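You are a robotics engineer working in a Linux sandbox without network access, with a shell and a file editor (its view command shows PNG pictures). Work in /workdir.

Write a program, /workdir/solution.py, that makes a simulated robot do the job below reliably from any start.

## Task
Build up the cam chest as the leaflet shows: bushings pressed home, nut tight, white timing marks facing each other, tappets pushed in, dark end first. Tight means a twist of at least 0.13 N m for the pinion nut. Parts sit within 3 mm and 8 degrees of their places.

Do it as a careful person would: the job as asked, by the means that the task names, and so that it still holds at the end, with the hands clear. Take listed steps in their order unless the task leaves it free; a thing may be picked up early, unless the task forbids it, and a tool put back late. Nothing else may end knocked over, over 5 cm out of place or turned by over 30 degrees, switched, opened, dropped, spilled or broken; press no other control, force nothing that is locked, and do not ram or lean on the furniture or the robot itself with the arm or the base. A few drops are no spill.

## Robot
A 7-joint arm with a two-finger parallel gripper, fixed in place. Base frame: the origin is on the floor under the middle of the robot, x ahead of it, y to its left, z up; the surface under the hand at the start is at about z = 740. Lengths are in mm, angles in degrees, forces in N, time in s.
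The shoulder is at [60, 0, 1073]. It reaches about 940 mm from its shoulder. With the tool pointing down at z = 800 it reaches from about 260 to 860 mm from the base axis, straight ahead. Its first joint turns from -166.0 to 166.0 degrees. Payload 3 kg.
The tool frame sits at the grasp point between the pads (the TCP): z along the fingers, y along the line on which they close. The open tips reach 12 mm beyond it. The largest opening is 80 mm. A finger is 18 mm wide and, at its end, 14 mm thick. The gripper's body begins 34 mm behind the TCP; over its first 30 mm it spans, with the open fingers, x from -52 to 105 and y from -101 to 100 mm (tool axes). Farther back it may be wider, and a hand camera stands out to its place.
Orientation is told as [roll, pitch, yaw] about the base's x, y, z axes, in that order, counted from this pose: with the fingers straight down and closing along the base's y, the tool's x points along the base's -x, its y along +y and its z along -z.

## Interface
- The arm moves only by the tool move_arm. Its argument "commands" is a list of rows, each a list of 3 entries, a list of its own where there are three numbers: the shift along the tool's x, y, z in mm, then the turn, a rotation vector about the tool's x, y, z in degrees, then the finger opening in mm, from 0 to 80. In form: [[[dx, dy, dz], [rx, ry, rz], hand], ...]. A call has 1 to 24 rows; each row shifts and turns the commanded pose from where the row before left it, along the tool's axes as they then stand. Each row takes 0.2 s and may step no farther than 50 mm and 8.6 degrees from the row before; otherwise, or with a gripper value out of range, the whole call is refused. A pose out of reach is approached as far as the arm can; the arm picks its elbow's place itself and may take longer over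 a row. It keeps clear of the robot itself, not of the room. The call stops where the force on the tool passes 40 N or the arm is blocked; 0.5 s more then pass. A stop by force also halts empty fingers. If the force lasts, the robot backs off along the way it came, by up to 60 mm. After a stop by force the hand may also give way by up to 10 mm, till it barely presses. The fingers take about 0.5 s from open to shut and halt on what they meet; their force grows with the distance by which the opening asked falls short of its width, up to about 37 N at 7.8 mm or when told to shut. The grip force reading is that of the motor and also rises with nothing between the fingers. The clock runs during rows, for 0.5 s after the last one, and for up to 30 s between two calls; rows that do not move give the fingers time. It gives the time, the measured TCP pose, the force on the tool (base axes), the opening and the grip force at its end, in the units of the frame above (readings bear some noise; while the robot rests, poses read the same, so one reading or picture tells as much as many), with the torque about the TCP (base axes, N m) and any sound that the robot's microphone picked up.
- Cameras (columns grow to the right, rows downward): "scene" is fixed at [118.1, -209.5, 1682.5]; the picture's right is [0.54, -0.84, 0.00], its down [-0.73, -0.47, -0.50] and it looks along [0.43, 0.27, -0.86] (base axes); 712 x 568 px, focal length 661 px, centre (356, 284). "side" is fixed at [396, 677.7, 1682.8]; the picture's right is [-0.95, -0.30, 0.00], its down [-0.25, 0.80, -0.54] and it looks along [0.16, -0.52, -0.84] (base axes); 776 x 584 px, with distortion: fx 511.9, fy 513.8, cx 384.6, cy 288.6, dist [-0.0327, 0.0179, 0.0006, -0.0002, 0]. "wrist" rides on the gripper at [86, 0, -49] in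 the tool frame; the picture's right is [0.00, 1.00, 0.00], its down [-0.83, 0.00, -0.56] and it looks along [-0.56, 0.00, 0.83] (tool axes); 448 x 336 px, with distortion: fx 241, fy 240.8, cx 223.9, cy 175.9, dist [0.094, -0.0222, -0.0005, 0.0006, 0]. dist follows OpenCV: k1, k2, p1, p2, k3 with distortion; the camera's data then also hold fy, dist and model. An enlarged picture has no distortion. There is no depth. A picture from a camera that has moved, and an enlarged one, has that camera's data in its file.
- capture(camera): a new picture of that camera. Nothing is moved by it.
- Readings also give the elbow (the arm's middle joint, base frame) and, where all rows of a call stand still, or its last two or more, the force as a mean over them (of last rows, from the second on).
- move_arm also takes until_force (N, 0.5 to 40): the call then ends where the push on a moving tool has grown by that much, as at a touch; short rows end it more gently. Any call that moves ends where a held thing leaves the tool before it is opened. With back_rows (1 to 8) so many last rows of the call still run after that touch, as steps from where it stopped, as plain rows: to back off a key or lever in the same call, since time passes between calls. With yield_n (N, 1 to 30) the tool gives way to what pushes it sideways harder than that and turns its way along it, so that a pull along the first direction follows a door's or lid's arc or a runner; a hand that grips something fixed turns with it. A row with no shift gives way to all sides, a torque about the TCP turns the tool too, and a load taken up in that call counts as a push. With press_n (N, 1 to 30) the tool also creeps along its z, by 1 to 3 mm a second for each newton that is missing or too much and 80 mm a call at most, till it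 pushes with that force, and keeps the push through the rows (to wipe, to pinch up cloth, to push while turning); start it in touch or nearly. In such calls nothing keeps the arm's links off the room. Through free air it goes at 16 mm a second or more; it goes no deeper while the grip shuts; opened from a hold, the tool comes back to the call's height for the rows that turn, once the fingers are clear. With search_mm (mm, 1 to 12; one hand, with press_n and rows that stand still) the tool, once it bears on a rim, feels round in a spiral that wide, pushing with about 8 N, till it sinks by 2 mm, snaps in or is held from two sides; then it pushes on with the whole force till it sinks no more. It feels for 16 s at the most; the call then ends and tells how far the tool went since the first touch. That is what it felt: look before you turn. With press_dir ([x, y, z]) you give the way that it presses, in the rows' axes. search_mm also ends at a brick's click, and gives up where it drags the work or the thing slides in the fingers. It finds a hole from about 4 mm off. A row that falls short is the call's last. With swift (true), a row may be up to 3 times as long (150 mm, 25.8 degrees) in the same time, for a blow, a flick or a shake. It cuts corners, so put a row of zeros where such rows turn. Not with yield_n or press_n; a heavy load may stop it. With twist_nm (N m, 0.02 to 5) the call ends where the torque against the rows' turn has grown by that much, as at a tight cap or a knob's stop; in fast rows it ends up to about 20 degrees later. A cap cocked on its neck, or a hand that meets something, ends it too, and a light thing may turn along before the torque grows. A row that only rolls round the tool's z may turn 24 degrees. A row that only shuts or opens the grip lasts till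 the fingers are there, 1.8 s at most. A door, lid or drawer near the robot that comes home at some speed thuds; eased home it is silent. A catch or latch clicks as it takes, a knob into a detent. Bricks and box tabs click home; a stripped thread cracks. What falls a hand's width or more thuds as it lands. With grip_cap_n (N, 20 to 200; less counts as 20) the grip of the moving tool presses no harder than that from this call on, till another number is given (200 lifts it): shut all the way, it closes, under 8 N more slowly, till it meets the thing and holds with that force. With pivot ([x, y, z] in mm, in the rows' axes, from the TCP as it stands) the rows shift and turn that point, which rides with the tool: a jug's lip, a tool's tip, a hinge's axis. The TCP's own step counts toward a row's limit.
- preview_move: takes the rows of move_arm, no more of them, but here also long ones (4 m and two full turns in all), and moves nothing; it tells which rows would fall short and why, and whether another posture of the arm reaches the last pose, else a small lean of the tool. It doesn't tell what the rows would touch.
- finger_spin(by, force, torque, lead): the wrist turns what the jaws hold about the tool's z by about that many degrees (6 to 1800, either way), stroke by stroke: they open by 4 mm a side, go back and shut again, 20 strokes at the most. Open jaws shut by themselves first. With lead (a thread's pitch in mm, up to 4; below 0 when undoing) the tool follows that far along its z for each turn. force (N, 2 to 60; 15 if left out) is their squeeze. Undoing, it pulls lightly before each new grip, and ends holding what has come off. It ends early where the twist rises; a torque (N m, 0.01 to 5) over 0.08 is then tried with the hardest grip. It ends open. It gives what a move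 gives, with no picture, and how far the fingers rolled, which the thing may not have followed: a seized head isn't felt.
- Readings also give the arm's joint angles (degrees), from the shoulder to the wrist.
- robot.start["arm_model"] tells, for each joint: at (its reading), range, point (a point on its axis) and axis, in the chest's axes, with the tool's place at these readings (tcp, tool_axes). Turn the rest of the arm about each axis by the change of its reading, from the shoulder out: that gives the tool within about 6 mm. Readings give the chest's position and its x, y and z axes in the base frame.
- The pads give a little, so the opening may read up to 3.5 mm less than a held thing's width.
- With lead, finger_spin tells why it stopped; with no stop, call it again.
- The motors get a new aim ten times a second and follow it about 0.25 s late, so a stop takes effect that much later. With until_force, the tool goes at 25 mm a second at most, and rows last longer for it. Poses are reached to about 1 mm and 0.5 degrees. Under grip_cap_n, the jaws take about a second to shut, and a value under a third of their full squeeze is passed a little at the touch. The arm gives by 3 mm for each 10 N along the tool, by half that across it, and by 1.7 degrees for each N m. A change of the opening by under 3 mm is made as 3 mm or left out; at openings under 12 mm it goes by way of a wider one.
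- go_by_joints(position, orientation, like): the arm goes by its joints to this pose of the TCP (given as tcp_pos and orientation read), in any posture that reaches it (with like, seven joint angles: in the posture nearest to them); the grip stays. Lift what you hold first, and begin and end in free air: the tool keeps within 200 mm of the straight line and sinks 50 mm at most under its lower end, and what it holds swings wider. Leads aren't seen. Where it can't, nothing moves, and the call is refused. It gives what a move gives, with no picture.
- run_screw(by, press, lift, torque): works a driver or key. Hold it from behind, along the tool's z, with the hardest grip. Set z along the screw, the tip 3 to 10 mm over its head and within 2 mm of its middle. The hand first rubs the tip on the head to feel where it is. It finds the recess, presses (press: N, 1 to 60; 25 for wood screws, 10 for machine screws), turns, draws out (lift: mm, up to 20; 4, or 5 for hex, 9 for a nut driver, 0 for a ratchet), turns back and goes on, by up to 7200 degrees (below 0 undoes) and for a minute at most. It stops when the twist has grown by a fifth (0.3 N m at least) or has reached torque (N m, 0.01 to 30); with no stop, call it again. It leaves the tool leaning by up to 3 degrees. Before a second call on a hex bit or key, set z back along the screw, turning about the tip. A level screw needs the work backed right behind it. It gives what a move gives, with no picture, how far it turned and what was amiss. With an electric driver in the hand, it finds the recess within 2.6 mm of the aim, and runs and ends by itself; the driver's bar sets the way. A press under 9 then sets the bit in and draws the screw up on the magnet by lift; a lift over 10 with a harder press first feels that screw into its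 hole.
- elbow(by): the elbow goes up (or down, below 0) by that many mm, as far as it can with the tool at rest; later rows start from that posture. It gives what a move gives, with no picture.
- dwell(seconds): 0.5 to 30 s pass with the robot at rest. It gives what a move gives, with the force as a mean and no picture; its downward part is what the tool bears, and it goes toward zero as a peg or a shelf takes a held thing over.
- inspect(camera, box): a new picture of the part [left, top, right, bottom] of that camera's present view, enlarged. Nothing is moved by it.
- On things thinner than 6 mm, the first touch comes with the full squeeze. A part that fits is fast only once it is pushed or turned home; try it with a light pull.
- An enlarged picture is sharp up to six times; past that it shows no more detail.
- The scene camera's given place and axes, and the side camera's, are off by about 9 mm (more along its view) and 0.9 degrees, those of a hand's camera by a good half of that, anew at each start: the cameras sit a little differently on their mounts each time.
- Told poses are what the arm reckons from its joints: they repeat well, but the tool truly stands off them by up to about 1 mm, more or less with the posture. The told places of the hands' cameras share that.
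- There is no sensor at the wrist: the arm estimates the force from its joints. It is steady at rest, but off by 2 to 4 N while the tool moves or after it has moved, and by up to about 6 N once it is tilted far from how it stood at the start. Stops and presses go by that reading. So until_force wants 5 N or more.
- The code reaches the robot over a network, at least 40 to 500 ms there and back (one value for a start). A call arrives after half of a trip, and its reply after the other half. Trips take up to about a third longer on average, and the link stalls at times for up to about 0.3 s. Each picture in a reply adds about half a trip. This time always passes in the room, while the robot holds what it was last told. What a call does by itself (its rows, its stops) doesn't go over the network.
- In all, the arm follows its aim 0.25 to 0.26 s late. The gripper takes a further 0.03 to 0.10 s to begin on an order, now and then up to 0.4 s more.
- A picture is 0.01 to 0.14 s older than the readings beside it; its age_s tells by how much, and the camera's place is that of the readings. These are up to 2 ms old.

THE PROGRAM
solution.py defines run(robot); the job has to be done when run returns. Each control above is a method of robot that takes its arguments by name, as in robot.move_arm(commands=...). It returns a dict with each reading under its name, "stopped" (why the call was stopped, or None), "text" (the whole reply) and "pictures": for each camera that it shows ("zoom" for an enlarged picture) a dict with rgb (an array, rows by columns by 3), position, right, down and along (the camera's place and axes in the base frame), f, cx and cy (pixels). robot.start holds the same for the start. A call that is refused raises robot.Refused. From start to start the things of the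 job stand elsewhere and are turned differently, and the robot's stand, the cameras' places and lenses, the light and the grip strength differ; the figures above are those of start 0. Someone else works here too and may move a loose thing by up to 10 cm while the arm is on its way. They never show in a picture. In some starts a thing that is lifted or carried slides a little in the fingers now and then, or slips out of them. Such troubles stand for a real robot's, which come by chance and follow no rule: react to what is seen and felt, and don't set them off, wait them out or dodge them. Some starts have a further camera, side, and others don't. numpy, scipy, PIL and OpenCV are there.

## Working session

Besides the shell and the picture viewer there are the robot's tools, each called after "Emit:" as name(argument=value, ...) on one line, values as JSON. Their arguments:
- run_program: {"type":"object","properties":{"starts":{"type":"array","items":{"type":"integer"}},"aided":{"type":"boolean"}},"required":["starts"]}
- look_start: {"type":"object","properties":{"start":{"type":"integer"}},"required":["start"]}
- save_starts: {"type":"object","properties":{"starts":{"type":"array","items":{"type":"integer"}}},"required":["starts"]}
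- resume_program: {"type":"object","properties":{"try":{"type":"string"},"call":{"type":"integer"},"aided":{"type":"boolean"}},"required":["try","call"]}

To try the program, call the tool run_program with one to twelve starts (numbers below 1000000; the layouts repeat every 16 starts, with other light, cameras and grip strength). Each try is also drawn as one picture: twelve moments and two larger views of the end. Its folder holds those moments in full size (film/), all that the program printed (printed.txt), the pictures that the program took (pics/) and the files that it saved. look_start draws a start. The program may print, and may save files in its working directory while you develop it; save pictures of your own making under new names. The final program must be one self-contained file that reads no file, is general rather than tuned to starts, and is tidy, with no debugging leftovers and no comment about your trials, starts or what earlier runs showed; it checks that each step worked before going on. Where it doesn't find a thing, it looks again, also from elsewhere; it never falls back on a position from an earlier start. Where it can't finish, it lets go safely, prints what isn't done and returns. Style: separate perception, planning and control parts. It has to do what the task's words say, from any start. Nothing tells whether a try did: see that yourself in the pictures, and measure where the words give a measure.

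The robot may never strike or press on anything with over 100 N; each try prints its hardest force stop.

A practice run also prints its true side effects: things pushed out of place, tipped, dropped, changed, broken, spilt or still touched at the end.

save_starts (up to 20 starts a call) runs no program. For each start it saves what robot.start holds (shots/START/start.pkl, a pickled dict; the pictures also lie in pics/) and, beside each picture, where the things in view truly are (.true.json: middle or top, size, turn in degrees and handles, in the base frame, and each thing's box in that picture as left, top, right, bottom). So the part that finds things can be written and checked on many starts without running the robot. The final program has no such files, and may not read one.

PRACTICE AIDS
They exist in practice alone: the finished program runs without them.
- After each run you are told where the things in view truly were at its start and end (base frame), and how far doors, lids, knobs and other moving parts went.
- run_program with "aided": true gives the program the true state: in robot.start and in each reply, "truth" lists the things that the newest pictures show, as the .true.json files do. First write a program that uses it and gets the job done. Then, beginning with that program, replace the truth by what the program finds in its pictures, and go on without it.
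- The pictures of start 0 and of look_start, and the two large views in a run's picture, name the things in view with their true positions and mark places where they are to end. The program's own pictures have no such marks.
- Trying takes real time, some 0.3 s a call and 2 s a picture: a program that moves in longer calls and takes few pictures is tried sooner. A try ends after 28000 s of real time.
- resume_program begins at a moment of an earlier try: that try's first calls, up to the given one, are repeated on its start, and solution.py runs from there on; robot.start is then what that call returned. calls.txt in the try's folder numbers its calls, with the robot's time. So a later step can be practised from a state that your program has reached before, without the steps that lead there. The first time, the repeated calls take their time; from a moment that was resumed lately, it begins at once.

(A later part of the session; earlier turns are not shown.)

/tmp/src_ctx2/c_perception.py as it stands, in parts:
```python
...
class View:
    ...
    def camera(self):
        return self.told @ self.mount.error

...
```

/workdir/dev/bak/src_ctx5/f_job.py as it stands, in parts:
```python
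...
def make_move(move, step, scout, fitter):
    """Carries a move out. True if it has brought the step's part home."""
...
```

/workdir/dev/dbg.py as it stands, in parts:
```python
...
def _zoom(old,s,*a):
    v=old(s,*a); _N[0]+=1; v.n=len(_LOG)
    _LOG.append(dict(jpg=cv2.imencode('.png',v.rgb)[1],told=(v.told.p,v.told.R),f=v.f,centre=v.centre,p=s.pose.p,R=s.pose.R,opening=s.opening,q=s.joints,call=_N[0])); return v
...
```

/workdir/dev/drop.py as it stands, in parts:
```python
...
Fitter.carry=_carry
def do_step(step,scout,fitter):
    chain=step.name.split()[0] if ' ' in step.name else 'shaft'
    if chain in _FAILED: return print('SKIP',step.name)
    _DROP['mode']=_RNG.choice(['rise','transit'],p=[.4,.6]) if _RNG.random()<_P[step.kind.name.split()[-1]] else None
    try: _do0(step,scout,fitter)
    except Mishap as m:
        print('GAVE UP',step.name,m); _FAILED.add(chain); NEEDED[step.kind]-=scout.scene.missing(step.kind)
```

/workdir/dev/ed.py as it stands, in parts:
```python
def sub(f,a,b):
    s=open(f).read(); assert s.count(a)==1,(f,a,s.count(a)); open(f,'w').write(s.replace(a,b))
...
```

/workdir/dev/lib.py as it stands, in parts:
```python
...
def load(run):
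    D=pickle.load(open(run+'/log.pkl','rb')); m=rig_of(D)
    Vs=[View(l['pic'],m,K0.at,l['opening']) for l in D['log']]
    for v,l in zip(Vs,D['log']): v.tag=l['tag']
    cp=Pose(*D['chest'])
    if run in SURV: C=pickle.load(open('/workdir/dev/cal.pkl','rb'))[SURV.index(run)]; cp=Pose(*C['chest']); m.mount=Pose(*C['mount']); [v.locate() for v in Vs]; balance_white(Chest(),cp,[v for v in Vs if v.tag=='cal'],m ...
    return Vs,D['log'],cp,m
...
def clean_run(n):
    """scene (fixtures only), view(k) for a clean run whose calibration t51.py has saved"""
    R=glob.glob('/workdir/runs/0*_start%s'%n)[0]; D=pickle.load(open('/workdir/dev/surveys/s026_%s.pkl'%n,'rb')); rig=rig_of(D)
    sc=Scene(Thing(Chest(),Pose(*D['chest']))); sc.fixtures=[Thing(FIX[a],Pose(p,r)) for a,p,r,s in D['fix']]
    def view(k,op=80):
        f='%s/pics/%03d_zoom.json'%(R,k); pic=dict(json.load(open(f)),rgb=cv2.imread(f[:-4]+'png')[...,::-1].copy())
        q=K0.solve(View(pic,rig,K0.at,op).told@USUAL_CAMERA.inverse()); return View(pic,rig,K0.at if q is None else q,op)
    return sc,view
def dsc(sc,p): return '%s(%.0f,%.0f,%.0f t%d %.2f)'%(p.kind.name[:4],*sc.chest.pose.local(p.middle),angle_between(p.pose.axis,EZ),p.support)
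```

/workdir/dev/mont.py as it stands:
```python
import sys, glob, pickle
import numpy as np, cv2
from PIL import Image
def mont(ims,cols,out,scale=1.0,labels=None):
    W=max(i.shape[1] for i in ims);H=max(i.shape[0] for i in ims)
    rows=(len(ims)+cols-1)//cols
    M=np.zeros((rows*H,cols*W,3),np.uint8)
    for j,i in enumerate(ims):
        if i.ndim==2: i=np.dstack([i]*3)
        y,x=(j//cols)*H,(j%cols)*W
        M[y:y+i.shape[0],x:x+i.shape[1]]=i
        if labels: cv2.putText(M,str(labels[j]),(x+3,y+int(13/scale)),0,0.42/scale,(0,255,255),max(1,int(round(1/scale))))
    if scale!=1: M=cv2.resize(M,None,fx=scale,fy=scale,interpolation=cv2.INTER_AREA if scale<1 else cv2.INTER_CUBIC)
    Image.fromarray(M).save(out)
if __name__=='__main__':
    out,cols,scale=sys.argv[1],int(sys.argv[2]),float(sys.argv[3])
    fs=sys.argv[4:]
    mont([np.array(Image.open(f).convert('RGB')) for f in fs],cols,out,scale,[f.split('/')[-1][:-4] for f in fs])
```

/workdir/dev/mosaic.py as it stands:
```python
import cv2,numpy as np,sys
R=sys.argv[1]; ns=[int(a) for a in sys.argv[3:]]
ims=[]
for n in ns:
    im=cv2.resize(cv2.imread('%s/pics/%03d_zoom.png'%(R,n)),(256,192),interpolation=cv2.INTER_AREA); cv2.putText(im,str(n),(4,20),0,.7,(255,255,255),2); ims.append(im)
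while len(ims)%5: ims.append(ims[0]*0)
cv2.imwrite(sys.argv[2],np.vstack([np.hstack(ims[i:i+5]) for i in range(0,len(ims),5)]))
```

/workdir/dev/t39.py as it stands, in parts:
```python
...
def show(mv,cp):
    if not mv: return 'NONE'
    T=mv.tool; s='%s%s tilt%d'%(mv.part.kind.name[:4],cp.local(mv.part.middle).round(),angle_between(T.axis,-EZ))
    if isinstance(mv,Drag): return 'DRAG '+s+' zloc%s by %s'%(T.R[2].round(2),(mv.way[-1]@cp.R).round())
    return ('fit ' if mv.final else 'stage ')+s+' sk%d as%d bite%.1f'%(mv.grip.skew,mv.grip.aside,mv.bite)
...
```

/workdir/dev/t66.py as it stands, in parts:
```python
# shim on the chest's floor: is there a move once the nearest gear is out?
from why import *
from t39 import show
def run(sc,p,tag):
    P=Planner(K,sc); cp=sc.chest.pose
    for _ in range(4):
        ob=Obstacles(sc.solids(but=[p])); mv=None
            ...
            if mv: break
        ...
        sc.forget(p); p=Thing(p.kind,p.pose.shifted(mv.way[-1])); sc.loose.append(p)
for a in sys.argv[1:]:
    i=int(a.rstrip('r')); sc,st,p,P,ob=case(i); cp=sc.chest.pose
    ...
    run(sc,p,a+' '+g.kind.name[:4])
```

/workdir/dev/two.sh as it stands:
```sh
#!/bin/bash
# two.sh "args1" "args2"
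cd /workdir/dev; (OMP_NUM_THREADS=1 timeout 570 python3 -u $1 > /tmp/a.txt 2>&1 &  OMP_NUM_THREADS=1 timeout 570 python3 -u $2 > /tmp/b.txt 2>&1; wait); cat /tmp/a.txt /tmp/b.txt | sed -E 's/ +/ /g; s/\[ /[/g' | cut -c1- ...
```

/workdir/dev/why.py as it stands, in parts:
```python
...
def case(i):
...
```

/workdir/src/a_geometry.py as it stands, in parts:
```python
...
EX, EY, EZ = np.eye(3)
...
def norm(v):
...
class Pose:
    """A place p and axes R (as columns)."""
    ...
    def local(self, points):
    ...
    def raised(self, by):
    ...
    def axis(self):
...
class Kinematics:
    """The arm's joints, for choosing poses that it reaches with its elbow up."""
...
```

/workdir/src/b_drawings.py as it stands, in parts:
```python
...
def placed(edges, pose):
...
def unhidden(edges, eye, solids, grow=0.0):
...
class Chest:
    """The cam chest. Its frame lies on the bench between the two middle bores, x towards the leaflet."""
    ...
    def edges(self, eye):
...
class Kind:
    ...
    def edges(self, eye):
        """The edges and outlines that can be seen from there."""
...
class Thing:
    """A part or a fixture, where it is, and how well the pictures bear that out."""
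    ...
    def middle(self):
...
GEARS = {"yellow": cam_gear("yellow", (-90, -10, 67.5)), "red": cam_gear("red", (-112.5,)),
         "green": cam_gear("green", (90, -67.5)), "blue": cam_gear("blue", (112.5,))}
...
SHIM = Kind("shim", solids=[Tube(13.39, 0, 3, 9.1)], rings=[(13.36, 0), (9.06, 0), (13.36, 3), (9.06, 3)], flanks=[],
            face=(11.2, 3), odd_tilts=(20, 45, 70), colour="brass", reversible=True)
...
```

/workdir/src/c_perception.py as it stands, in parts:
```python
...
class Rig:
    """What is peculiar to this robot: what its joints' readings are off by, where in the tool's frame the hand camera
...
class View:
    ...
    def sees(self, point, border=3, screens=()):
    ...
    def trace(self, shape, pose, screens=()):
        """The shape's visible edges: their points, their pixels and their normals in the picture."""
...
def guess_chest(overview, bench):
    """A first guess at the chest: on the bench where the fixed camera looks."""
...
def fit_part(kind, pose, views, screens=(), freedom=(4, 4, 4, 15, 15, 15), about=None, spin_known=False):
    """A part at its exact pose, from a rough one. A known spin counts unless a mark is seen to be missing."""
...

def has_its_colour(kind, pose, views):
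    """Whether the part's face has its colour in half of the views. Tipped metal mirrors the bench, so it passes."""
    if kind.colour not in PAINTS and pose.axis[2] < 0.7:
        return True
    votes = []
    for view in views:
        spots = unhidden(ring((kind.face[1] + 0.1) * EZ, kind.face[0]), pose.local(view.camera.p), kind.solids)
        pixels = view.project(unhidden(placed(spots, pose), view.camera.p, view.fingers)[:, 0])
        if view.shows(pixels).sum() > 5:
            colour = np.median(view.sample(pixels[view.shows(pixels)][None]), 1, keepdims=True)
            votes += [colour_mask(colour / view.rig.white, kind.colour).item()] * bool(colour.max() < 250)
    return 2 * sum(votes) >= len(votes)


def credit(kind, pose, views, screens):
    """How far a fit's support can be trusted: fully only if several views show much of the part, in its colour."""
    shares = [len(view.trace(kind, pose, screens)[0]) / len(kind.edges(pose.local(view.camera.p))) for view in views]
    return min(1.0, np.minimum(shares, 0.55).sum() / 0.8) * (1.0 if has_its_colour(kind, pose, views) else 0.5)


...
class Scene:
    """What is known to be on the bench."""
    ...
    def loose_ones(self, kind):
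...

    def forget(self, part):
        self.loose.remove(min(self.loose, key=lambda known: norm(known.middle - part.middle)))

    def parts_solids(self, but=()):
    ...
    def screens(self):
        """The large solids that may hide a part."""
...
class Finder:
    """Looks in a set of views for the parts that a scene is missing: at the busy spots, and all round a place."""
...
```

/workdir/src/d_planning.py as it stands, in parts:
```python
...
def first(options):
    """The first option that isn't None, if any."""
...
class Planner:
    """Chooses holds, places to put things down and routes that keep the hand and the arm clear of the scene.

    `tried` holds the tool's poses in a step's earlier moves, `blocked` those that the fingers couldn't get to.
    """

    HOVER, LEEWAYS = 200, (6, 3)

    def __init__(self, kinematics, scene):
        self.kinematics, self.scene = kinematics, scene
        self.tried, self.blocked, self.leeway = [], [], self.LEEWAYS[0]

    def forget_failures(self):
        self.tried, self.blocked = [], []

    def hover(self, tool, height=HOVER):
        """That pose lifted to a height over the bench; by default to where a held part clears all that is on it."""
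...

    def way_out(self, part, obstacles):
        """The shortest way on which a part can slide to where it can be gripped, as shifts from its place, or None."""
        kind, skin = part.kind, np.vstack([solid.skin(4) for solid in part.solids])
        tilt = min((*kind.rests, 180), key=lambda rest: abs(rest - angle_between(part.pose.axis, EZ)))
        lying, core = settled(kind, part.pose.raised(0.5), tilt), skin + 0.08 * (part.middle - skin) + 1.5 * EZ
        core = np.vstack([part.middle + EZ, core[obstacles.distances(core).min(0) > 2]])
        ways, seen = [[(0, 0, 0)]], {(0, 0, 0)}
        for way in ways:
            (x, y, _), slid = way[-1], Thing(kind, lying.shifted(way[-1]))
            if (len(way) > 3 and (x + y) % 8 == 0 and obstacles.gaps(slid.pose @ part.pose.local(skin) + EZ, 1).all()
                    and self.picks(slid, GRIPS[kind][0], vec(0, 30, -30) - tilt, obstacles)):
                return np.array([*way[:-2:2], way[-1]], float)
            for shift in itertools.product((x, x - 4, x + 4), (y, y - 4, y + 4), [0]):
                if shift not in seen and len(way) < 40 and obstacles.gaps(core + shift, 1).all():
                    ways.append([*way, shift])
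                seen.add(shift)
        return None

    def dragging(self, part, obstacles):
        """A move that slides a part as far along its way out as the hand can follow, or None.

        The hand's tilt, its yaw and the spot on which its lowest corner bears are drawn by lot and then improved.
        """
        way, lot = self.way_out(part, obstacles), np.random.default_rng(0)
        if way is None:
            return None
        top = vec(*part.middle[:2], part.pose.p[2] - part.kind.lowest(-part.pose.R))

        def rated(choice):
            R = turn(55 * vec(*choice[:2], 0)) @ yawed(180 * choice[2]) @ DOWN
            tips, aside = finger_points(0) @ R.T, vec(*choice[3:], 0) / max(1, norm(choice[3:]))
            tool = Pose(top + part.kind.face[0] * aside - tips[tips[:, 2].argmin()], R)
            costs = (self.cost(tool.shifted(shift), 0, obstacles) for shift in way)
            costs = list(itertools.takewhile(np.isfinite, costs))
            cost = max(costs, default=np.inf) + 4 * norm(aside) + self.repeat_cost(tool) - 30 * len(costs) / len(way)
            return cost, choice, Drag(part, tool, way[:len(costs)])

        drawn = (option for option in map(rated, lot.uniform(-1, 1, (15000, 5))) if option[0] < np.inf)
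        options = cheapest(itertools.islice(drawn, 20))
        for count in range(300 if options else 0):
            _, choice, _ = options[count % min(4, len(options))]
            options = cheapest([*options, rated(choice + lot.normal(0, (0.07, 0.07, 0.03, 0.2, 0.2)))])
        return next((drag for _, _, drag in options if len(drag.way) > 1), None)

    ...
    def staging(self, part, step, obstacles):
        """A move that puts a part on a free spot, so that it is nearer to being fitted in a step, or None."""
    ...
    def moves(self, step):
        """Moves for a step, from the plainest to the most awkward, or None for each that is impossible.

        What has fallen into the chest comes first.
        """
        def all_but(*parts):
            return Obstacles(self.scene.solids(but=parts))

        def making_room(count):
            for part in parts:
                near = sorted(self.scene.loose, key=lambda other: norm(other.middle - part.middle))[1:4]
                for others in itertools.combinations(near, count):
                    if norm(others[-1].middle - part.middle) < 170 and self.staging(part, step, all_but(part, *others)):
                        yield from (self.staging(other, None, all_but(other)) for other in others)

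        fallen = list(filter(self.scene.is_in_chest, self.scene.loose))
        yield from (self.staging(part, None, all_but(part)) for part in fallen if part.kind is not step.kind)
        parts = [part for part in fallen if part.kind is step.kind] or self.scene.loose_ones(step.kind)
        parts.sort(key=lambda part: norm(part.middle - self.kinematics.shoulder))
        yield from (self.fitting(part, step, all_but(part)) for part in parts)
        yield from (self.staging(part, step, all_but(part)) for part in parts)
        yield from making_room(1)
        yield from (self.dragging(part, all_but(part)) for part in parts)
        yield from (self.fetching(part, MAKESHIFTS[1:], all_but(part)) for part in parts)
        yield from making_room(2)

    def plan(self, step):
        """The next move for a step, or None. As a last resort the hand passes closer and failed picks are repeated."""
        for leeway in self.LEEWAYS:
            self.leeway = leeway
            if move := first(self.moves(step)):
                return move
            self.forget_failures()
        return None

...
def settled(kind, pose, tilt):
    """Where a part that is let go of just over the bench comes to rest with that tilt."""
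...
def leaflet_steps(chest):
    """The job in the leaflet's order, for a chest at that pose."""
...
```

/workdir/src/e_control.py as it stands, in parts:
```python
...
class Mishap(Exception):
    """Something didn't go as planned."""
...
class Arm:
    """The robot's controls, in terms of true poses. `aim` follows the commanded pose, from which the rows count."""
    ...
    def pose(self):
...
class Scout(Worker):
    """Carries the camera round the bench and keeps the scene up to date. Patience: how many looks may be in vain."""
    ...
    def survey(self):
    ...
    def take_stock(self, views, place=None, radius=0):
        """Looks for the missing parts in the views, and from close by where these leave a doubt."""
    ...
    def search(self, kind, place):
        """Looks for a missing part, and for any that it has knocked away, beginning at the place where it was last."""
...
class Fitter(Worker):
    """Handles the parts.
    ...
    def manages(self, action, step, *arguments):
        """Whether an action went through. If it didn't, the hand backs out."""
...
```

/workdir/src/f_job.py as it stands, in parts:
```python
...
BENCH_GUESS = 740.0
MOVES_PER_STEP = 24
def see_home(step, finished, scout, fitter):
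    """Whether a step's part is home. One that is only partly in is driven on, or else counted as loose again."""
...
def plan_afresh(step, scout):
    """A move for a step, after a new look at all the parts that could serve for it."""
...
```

```bash
cd /workdir/dev; cat > t67.py <<'EOF'
from why import *
from t39 import show
from t66 import run
import types
if 'a' in sys.argv[0:] or os.environ.get('X')=='a':
    pass
EOF
sed -i 's/^for a in sys.argv\[1:\]:/for a in sys.argv[1:] if __name__=="__main__" else ():/' t66.py
cat > t67.py <<'EOF'
from why import *
from t39 import show
from t66 import run
if sys.argv[1]=='slot':
    sc,st,p,P,ob=case(18); cp=sc.chest.pose; p=max(sc.loose_ones(SHIM),key=lambda p:norm(p.middle-cp.p))
    print([(t.kind.name,cp.local(t.pose.p).round()) for t in sc.fixtures])
    for n in range(2):
        o=sorted(sc.loose,key=lambda t:norm(t.middle-p.middle))[1]; print('remove',dsc(sc,o)); sc.loose.remove(o)
        s2=Scene(sc.chest); s2.fixtures=sc.fixtures; s2.fitted=sc.fitted; s2.loose=list(sc.loose); run(s2,p,'slot%d'%n)
else:
    sc,st,p,P,ob=case(16); cp=sc.chest.pose; print((p.pose.axis@cp.R).round(2))
    import inspect,textwrap
    src=open('/workdir/src/d_planning.py').read(); a=src.index('    def way_out'); b=src.index('    def dragging')
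    for sh in ('0.08','0.2','0.35'):
        exec(textwrap.dedent(src[a:b]).replace('0.08',sh)); Planner.way_out=way_out
        t=time.time(); w=P.way_out(p,ob); print(sh,w is not None and (w@cp.R)[:,:2].round().tolist(),'%.0fs'%(time.time()-t)); t=time.time()
        if w is not None: print(show(P.dragging(p,ob),cp),'%.0fs'%(time.time()-t))
EOF
./two.sh "t67.py slot" "t67.py worm" 300
```

```text
[('leaflet', array([215., 25., -0.])), ('tappet tray', array([-45., -275., -0.])), ('shim tray', array([28., -257., -0.])), ('gear tray', array([-0., 250., -0.])), ('bushing tray', array([15., 380., -0.])), ('worm tray', array([100., -275., -0.]))]
remove tapp(-45,-252,27 t89 0.47)
slot0 stage NONE 3s
slot0 drag DRAG shim[3. -259. 8.] tilt13 zloc[0.18 0.14 -0.97] by [4. -116. 0.] 11s
slot0 stage stage shim[7. -375. 8.] tilt9 sk0 as0 bite0.5 2s
remove tapp(-45,-298,27 t89 0.47)
slot1 stage stage shim[3. -259. 8.] tilt23 sk0 as0 bite-0.3 1s
[-0.8 0.6 0. ]
0.08 False 0s
0.2 [[0.0, 0.0], [8.0, -0.0], [16.0, -0.0], [24.0, 4.0], [32.0, 8.0]] 0s
DRAG worm[-8. -54. 52.] tilt4 zloc[-0.07 -0.01 -1. ] by [32. 8. 0.] 6s
0.35 [[0.0, 0.0], [8.0, -0.0], [16.0, -0.0], [24.0, -0.0], [32.0, 8.0]] 0s
DRAG worm[-8. -54. 52.] tilt4 zloc[-0.07 -0.01 -1. ] by [32. 8. 0.] 5s
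```

```bash
cd /workdir/dev; cat t51.py | cut -c1-220; ls surveys | tr '\n' ' '; R=../runs/033_start2033; ls $R/pics | grep -c zoom.png; ls $R/pics | tail -2; wc -l $R/calls.txt; python3 - <<'EOF'
import json,glob,numpy as np
R='/workdir/runs/033_start2033'
fs=sorted(glob.glob(R+'/pics/*_zoom.json'))
prev=None; out=[]
for f in fs[140:330]:
    j=json.load(open(f)); p=np.array(j['position']); a=np.array(j['along']); s=p+a*(780-p[2])/a[2]
    if prev is None or np.linalg.norm(p-prev)>5: out.append('%s:%d,%d'%(f.split('/')[-1][:3],s[0],s[1]))
    prev=p
print(' '.join(out))
EOF
```

```text
# t51.py START.. : calibrations + fixtures of run 026 -> surveys/s026_N.pkl
from replay import *
for n in sys.argv[1:]:
    R=glob.glob('/workdir/runs/02[69]_start'+n)[0]
    S,sc,rig=scout_of(R); close,Vs=S.measure_chest(),S.sweep_bench(); S.calibrate_on(close+Vs); sc.find_fixtures(Vs)
    pickle.dump(dict(chest=(sc.chest.pose.p,sc.chest.pose.R),fix=[(t.kind.name,t.pose.p,t.pose.R,t.support) for t in sc.fixtures],mount=(rig.mount.p,rig.mount.R),offsets=rig.offsets,white=rig.white),open('/workdir/dev/su
    print(n,[round(t.support,2) for t in sc.fixtures],flush=True)
full_2022.pkl s026_2000.pkl s026_2001.pkl s026_2002.pkl s026_2003.pkl s026_2004.pkl s026_2005.pkl s026_2008.pkl s026_2011.pkl s026_2013.pkl s026_2018.pkl s026_2022.pkl s2004.pkl 471
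999_zoom.json
999_zoom.png
1034 ../runs/033_start2033/calls.txt
109:448,-203 109:457,-187 109:667,-305 109:677,-292 109:677,-316 111:516,242 113:422,274 119:449,264 123:583,108 127:561,120 135:648,71 139:376,327 141:472,303 147:436,312 150:595,50 154:621,53 162:523,41 166:719,378 168:626,395 174:649,390 177:560,-10 180:534,-15 188:632,2 192:621,439 194:713,481 199:686,468 203:583,-66 236:562,-77 243:649,-35 247:775,-56 249:682,-28 254:706,-35 258:603,57 263:643,16 268:579,81 272:848,-224 274:764,-322 286:789,-274 288:795,-292 292:804,-272 296:870,-220 298:745,-307 304:791,-275 309:439,216 317:430,273 319:394,288 321:410,248 325:457,245 327:361,294 334:430,274 337:393,289 339:410,247 341:450,371 343:432,341 345:403,371 349:398,413 351:453,319 356:440,342 359:632,41 383:598,40 388:676,41 391:438,-29 393:385,-124 398:403,-93 401:610,50 409:628,33 421:671,60 424:554,543 426:553,471 431:553,492 440:629,253 442:606,271 444:609,250 446:622,249 451:605,270 457:630,268 463:757,279 465:731,269 470:750,287 475:375,212 483:418,272 485:402,279 487:409,262 490:252,-44 492:451,374 497:284,28 500:594,48 504:606,48 508:571,48 510:785,342 512:812,346 517:810,346 520:606,115 532:608,123 536:596,93 540:571,133 542:627,66 544:631,128 547:611,153 549:600,103 554:602,113 557:606,114 562:593,87 566:620,148 568:542,42 571:469,54 576:512,47 579:565,2 582:590,-16 586:536,28 588:316,356 590:374,400 595:325,361 598:594,-75 602:603,-46 606:584,-114 609:578,-146 611:562,-241 621:570,-196 627:607,156 630:570,109 632:618,77 634:608,128 636:612,96 639:590,111 641:594,89 643:592,127 645:595,127 647:593,127 649:546,79 651:599,40 653:591,97 655:607,91 660:590,111 665:587,92 671:513,164 673:515,163 675:515,166 677:652,363 679:681,356 681:658,391 683:585,27 685:604,31 687:604,8 689:570,137 691:628,73 694:630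,133 696:503,73 698:551,38 700:544,91 702:587,-62 704:606,-58 706:603,-81 708:556,-27 710:597,-20 712:593,-70 714:528,0 716:586,12 719:584,-60 721:584,114 723:606,101 725:602,122 727:645,19 732:647,182
```

```bash
cd /workdir/dev; R=../runs/033_start2033; N=$(ls $R/pics | grep zoom.png | sed 's/_.*//' | sort -n | awk '$1>=621 && $1<=672 || $1>=689 && $1<=695 || $1>=721 && $1<=726' | tr '\n' ' '); echo $N; python3 mosaic.py $R /tmp/p.png $N; sed -i "s#02\[69\]_start#0[23][369]_start#" t51.py; time python3 t51.py 2033
```

```text
621 627 630 632 634 636 639 641 643 645 647 649 651 653 655 656 657 658 660 661 662 663 665 666 667 668 671 689 691 694 721 723 725
2033 [0.74, 0.57, 0.68, 0.75, 0.57, 0.54]
real	0m30.285s
user	0m32.300s
sys	0m0.280s
```

View /tmp/p.png

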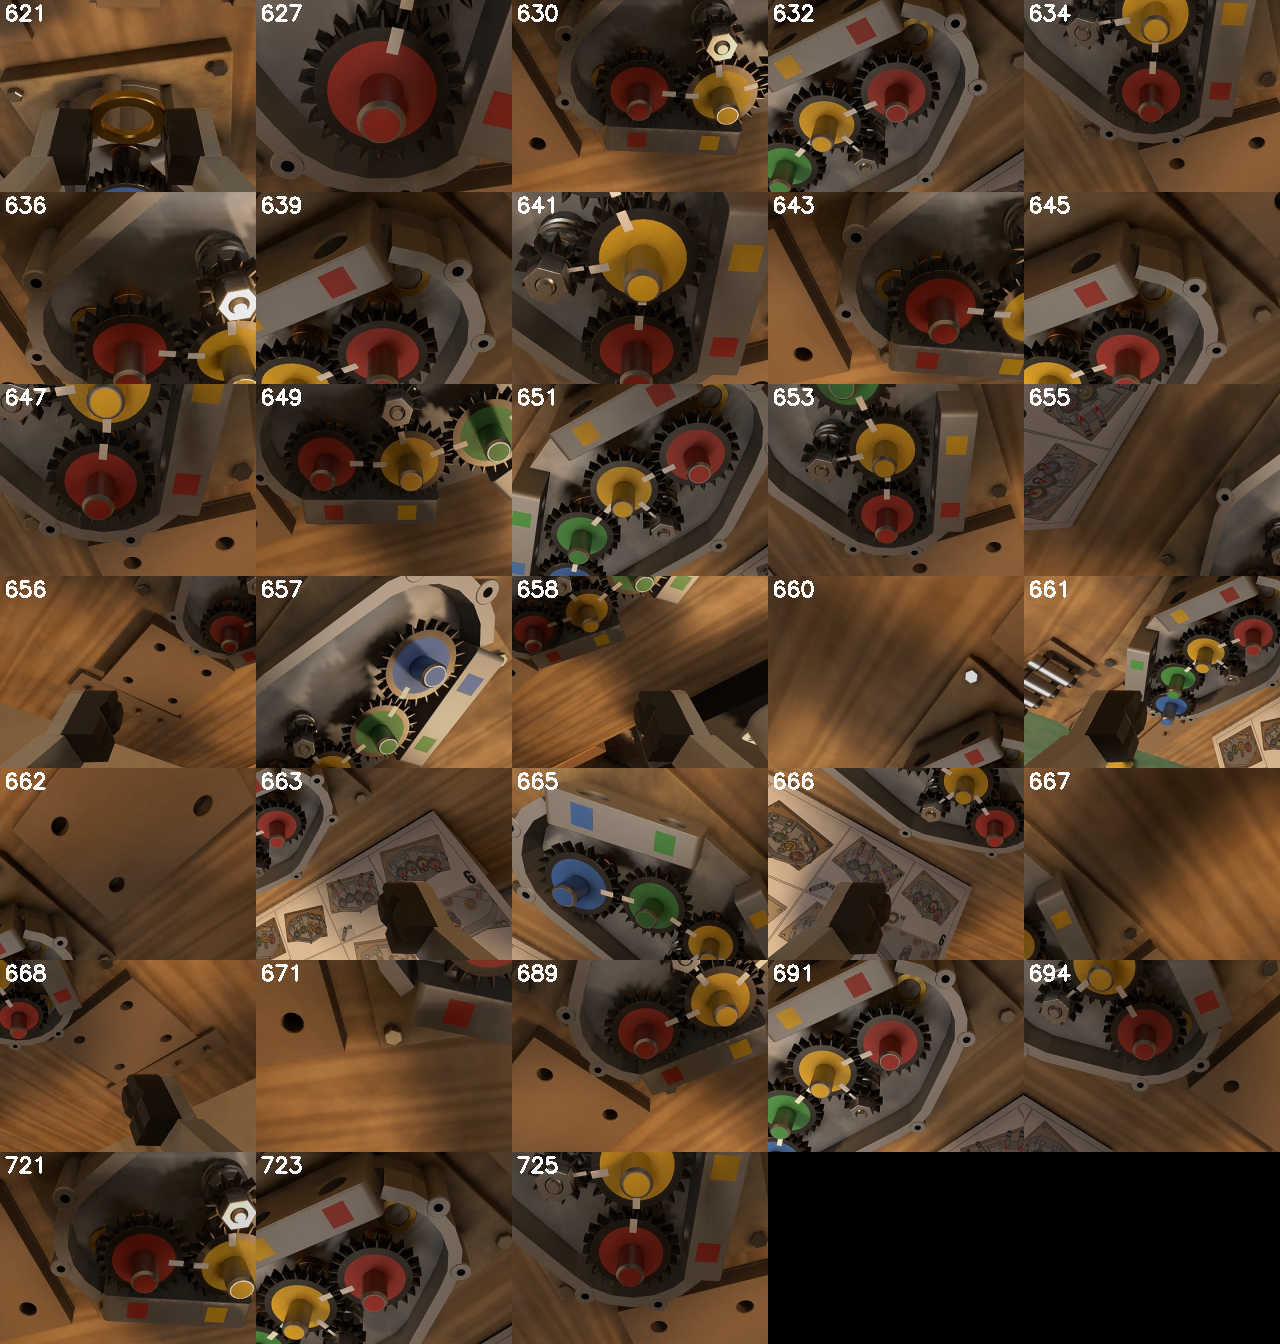

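```bash
cd /workdir/dev; cat > t68.py <<'EOF'
from lib import *
sc,view=clean_run(2033); cp=sc.chest.pose; S=leaflet_steps(cp); sc.fitted=[Thing(s.kind,s.home) for s in S[:11]]
for f in sc.fixtures:
    sc.loose+=[Thing(f.kind.load,f.pose@s) for s in f.kind.slots]
sc.loose.remove(sc.loose_ones(SHIM)[0])
true=Thing(SHIM,Pose((596,127,sc.bench+40)))
for ns,place,r in (((636,639,641),(606,100,760),0),((636,639,641),(606,100,760),80),((643,645,647),true.middle,0),((721,723,725),(600,110,800),80)):
    V=[view(n) for n in ns]; scr=sc.screens()+sc.parts_solids()
    p=fit_part(SHIM,true.pose,V,scr); print(ns,'fit',dsc(sc,p),'shares',[round(len(v.trace(SHIM,p.pose,scr)[0])/len(SHIM.edges(p.pose.local(v.camera.p))),2) for v in V],'sees',[v.sees(p.middle,5,sc.screens()) for v in V],'colour',has_its_colour(SHIM,p.pose,V),'credit %.2f'%credit(SHIM,p.pose,V,scr))
    n=len(sc.loose); d=Finder(sc,V,np.array(place,float),r).take_stock(); print('   found',[dsc(sc,p) for p in sc.loose[n:]],'doubt',[dsc(sc,p) for p in d[:3]]); del sc.loose[n:]
EOF
python3 t68.py
```

```text
(636, 639, 641) fit shim(16,107,41 t1 0.70) shares [0.29, 0.46, 0.0] sees [True, True, True] colour False credit 0.47
   found [] doubt ['shim(16,107,41 t1 0.33)', 'shim(16,107,40 t5 0.26)']
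(636, 639, 641) fit shim(16,107,41 t1 0.70) shares [0.29, 0.46, 0.0] sees [True, True, True] colour False credit 0.47
   found [] doubt ['shim(16,107,41 t1 0.33)', 'shim(16,107,41 t1 0.33)', 'shim(16,108,40 t6 0.26)']
(643, 645, 647) fit shim(16,107,42 t1 0.65) shares [0.4, 0.43, 0.0] sees [True, True, True] colour False credit 0.50
   found [] doubt ['shim(16,107,42 t1 0.32)', 'shim(16,107,41 t3 0.28)', 'shim(21,109,50 t46 0.21)']
(721, 723, 725) fit shim(15,107,42 t0 0.67) shares [0.29, 0.57, 0.0] sees [True, True, True] colour False credit 0.50
   found [] doubt ['shim(15,107,42 t0 0.33)']
```

```bash
cd /workdir/dev; cat ed.py | head -20; cat > e.py <<'EOF'
from ed import *
sub(C,'''def has_its_colour(kind, pose, views):
    """Whether the part's face has its colour in half of the views. Tipped metal mirrors the bench, so it passes."""''','''def has_its_colour(kind, pose, views, screens):
    """Whether the part's face has its colour in half of the views. Tipped metal mirrors the bench, so it passes."""''')
sub(C,"unhidden(placed(spots, pose), view.camera.p, view.fingers)[:, 0])","unhidden(placed(spots, pose), view.camera.p, [*view.fingers, *screens])[:, 0])")
sub(C,"(1.0 if has_its_colour(kind, pose, views) else 0.5)","(1 if has_its_colour(kind, pose, views, screens) else 0.5)")
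sub(C,'''    def forget(self, part):
        self.loose.remove(min(self.loose, key=lambda known: norm(known.middle - part.middle)))
''','''    def covers(self, part):
        """The fitted gears and shims that overhang a part: the nearest first, and a shim before its gear."""
        def aside(other):
            return norm((other.middle - part.middle)[:2])

        return sorted((other for other in reversed(self.fitted) if other.kind in (SHIM, *GEARS.values())
                       and aside(other) < 60 and other.middle[2] > part.middle[2] + 10 > self.bench + Chest.FLOOR),
                      key=lambda other: round(aside(other)))

    def forget(self, part):
        gone = min(self.loose + self.fitted, key=lambda known: norm(known.middle - part.middle))
        (self.loose if gone in self.loose else self.fitted).remove(gone)
''')
sub(D,'''    `tried` holds the tool's poses in a step's earlier moves, `blocked` those that the fingers couldn't get to.
    """

    HOVER, LEEWAYS = 200, (6, 3)
''','''    `tried` holds the tool's poses in a step's earlier moves, `blocked` those that the fingers couldn't get to.
    Leeway: the room round the hand. Rub: the share of its size by which a dragged part may brush against things.
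    """

    HOVER, TOLERANCES = 200, ((6, 0.08), (3, 0.22))
''')
sub(D,"        self.tried, self.blocked, self.leeway = [], [], self.LEEWAYS[0]\n","        self.tried, self.blocked = [], []\n        self.leeway, self.rub = self.TOLERANCES[0]\n")
sub(D,'''        lying, core = settled(kind, part.pose.raised(0.5), tilt), skin + 0.08 * (part.middle - skin) + 1.5 * EZ
''','''        lying, core = settled(kind, part.pose.raised(0.5), tilt), skin + self.rub * (part.middle - skin) + 1.5 * EZ
''')
sub(D,'''        for leeway in self.LEEWAYS:
            self.leeway = leeway
''','''        for tolerance in self.TOLERANCES:
            self.leeway, self.rub = tolerance
''')
sub(D,'''        fallen = list(filter(self.scene.is_in_chest, self.scene.loose))
        yield from (self.staging(part, None, all_but(part)) for part in fallen if part.kind is not step.kind)
''','''        def freeing(part, *covers):
            return self.staging(part, None, all_but(part, *covers)) or self.dragging(part, all_but(part, *covers))

        def uncovering(part):
            covers = self.scene.covers(part)
            return self.staging(covers[0], None, all_but(covers[0])) if covers and freeing(part, *covers) else None

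        fallen = list(filter(self.scene.is_in_chest, self.scene.loose))
        yield from (freeing(part) or uncovering(part) for part in fallen if part.kind is not step.kind)
''')
sub(D,'''        yield from (self.dragging(part, all_but(part)) for part in parts)
''','''        yield from (self.dragging(part, all_but(part)) for part in parts)
        yield from map(uncovering, parts)
''')
sub(D,'''        What has fallen into the chest comes first.
''','''        What has fallen into the chest comes first, even if parts that are fitted have to come out again for it.
''')
s=open(F).read(); a=s.index('def do_step(')
s=s[:a]+'''def make_move(step, scout, fitter):
    """Makes one move for a step, and sees what has come of it."""
    scene, planner = scout.scene, scout.planner
    move = planner.plan(step) or plan_afresh(step, scout)
    missing = scene.missing(move.part.kind)
    scene.forget(move.part)
    finished = fitter.manages(fitter.carry_out, step, move)
    planner.tried.append(move.tool)
    if move.final and norm((fitter.place - step.home.p)[:2]) < 90 and see_home(step, finished, scout, fitter):
        scene.fitted.append(Thing(step.kind, step.home))
        planner.forget_failures()
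    elif scene.missing(move.part.kind) > missing:
        scout.search(move.part.kind, fitter.place)


def open_steps(scene):
    """The steps whose parts aren't in, in their order."""
    return [step for step in leaflet_steps(scene.chest.pose)
            if all(norm(part.pose.p - step.home.p) > 1 for part in scene.fitted)]


def build_up(scout, fitter):
    moves = Counter()
    while step := first(open_steps(scout.scene)):
        if moves[step.name] == MOVES_PER_STEP:
            raise Mishap(f"the {step.name} has been tried too often")
        moves[step.name] += 1
        make_move(step, scout, fitter)


def run(robot):
    kinematics, scene = Kinematics(robot.start), Scene(guess_chest(robot.start["pictures"]["scene"], BENCH_GUESS))
    arm, planner = Arm(robot, Rig(kinematics)), Planner(kinematics, scene)
    scout, fitter = Scout(arm, planner), Fitter(arm, planner)
    try:
        scout.survey()
        build_up(scout, fitter)
        print("The cam chest is built up.")
    except Mishap as mishap:
        print(f"Stopped, as {mishap}. Not done: {', '.join(step.name for step in open_steps(scene))}.")
'''
open(F,'w').write(s)
EOF
python3 e.py; sed -n 1,32p ../src/a_geometry.py
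```

```text
def sub(f,a,b):
    s=open(f).read(); assert s.count(a)==1,(f,a,s.count(a)); open(f,'w').write(s.replace(a,b))
A,B,C,D,E,F=('/workdir/src/'+n for n in('a_geometry.py','b_drawings.py','c_perception.py','d_planning.py','e_control.py','f_job.py'))
"""Builds up the cam chest: bushings, worm, pinion, nut, cam gears, shims and tappets.

The file has five parts: geometry, the drawings of the parts, perception, planning and control;
the job at its end puts them together. Lengths are in mm, angles in degrees, forces in N.
"""
import itertools
from contextlib import suppress
from dataclasses import dataclass, field, replace
from functools import cache, cached_property, lru_cache

import cv2
import numpy as np
from scipy import ndimage
from scipy.optimize import least_squares
from scipy.spatial.transform import Rotation

# ======================================================================================
# Geometry
# ======================================================================================

EX, EY, EZ = np.eye(3)
DOWN = np.diag([-1.0, 1.0, -1.0])
DEGREES = np.arange(360.0)


def vec(*values):
    return np.array(values, float)


def norm(v):
    return np.sqrt(np.einsum("...i,...i", v, v))
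```

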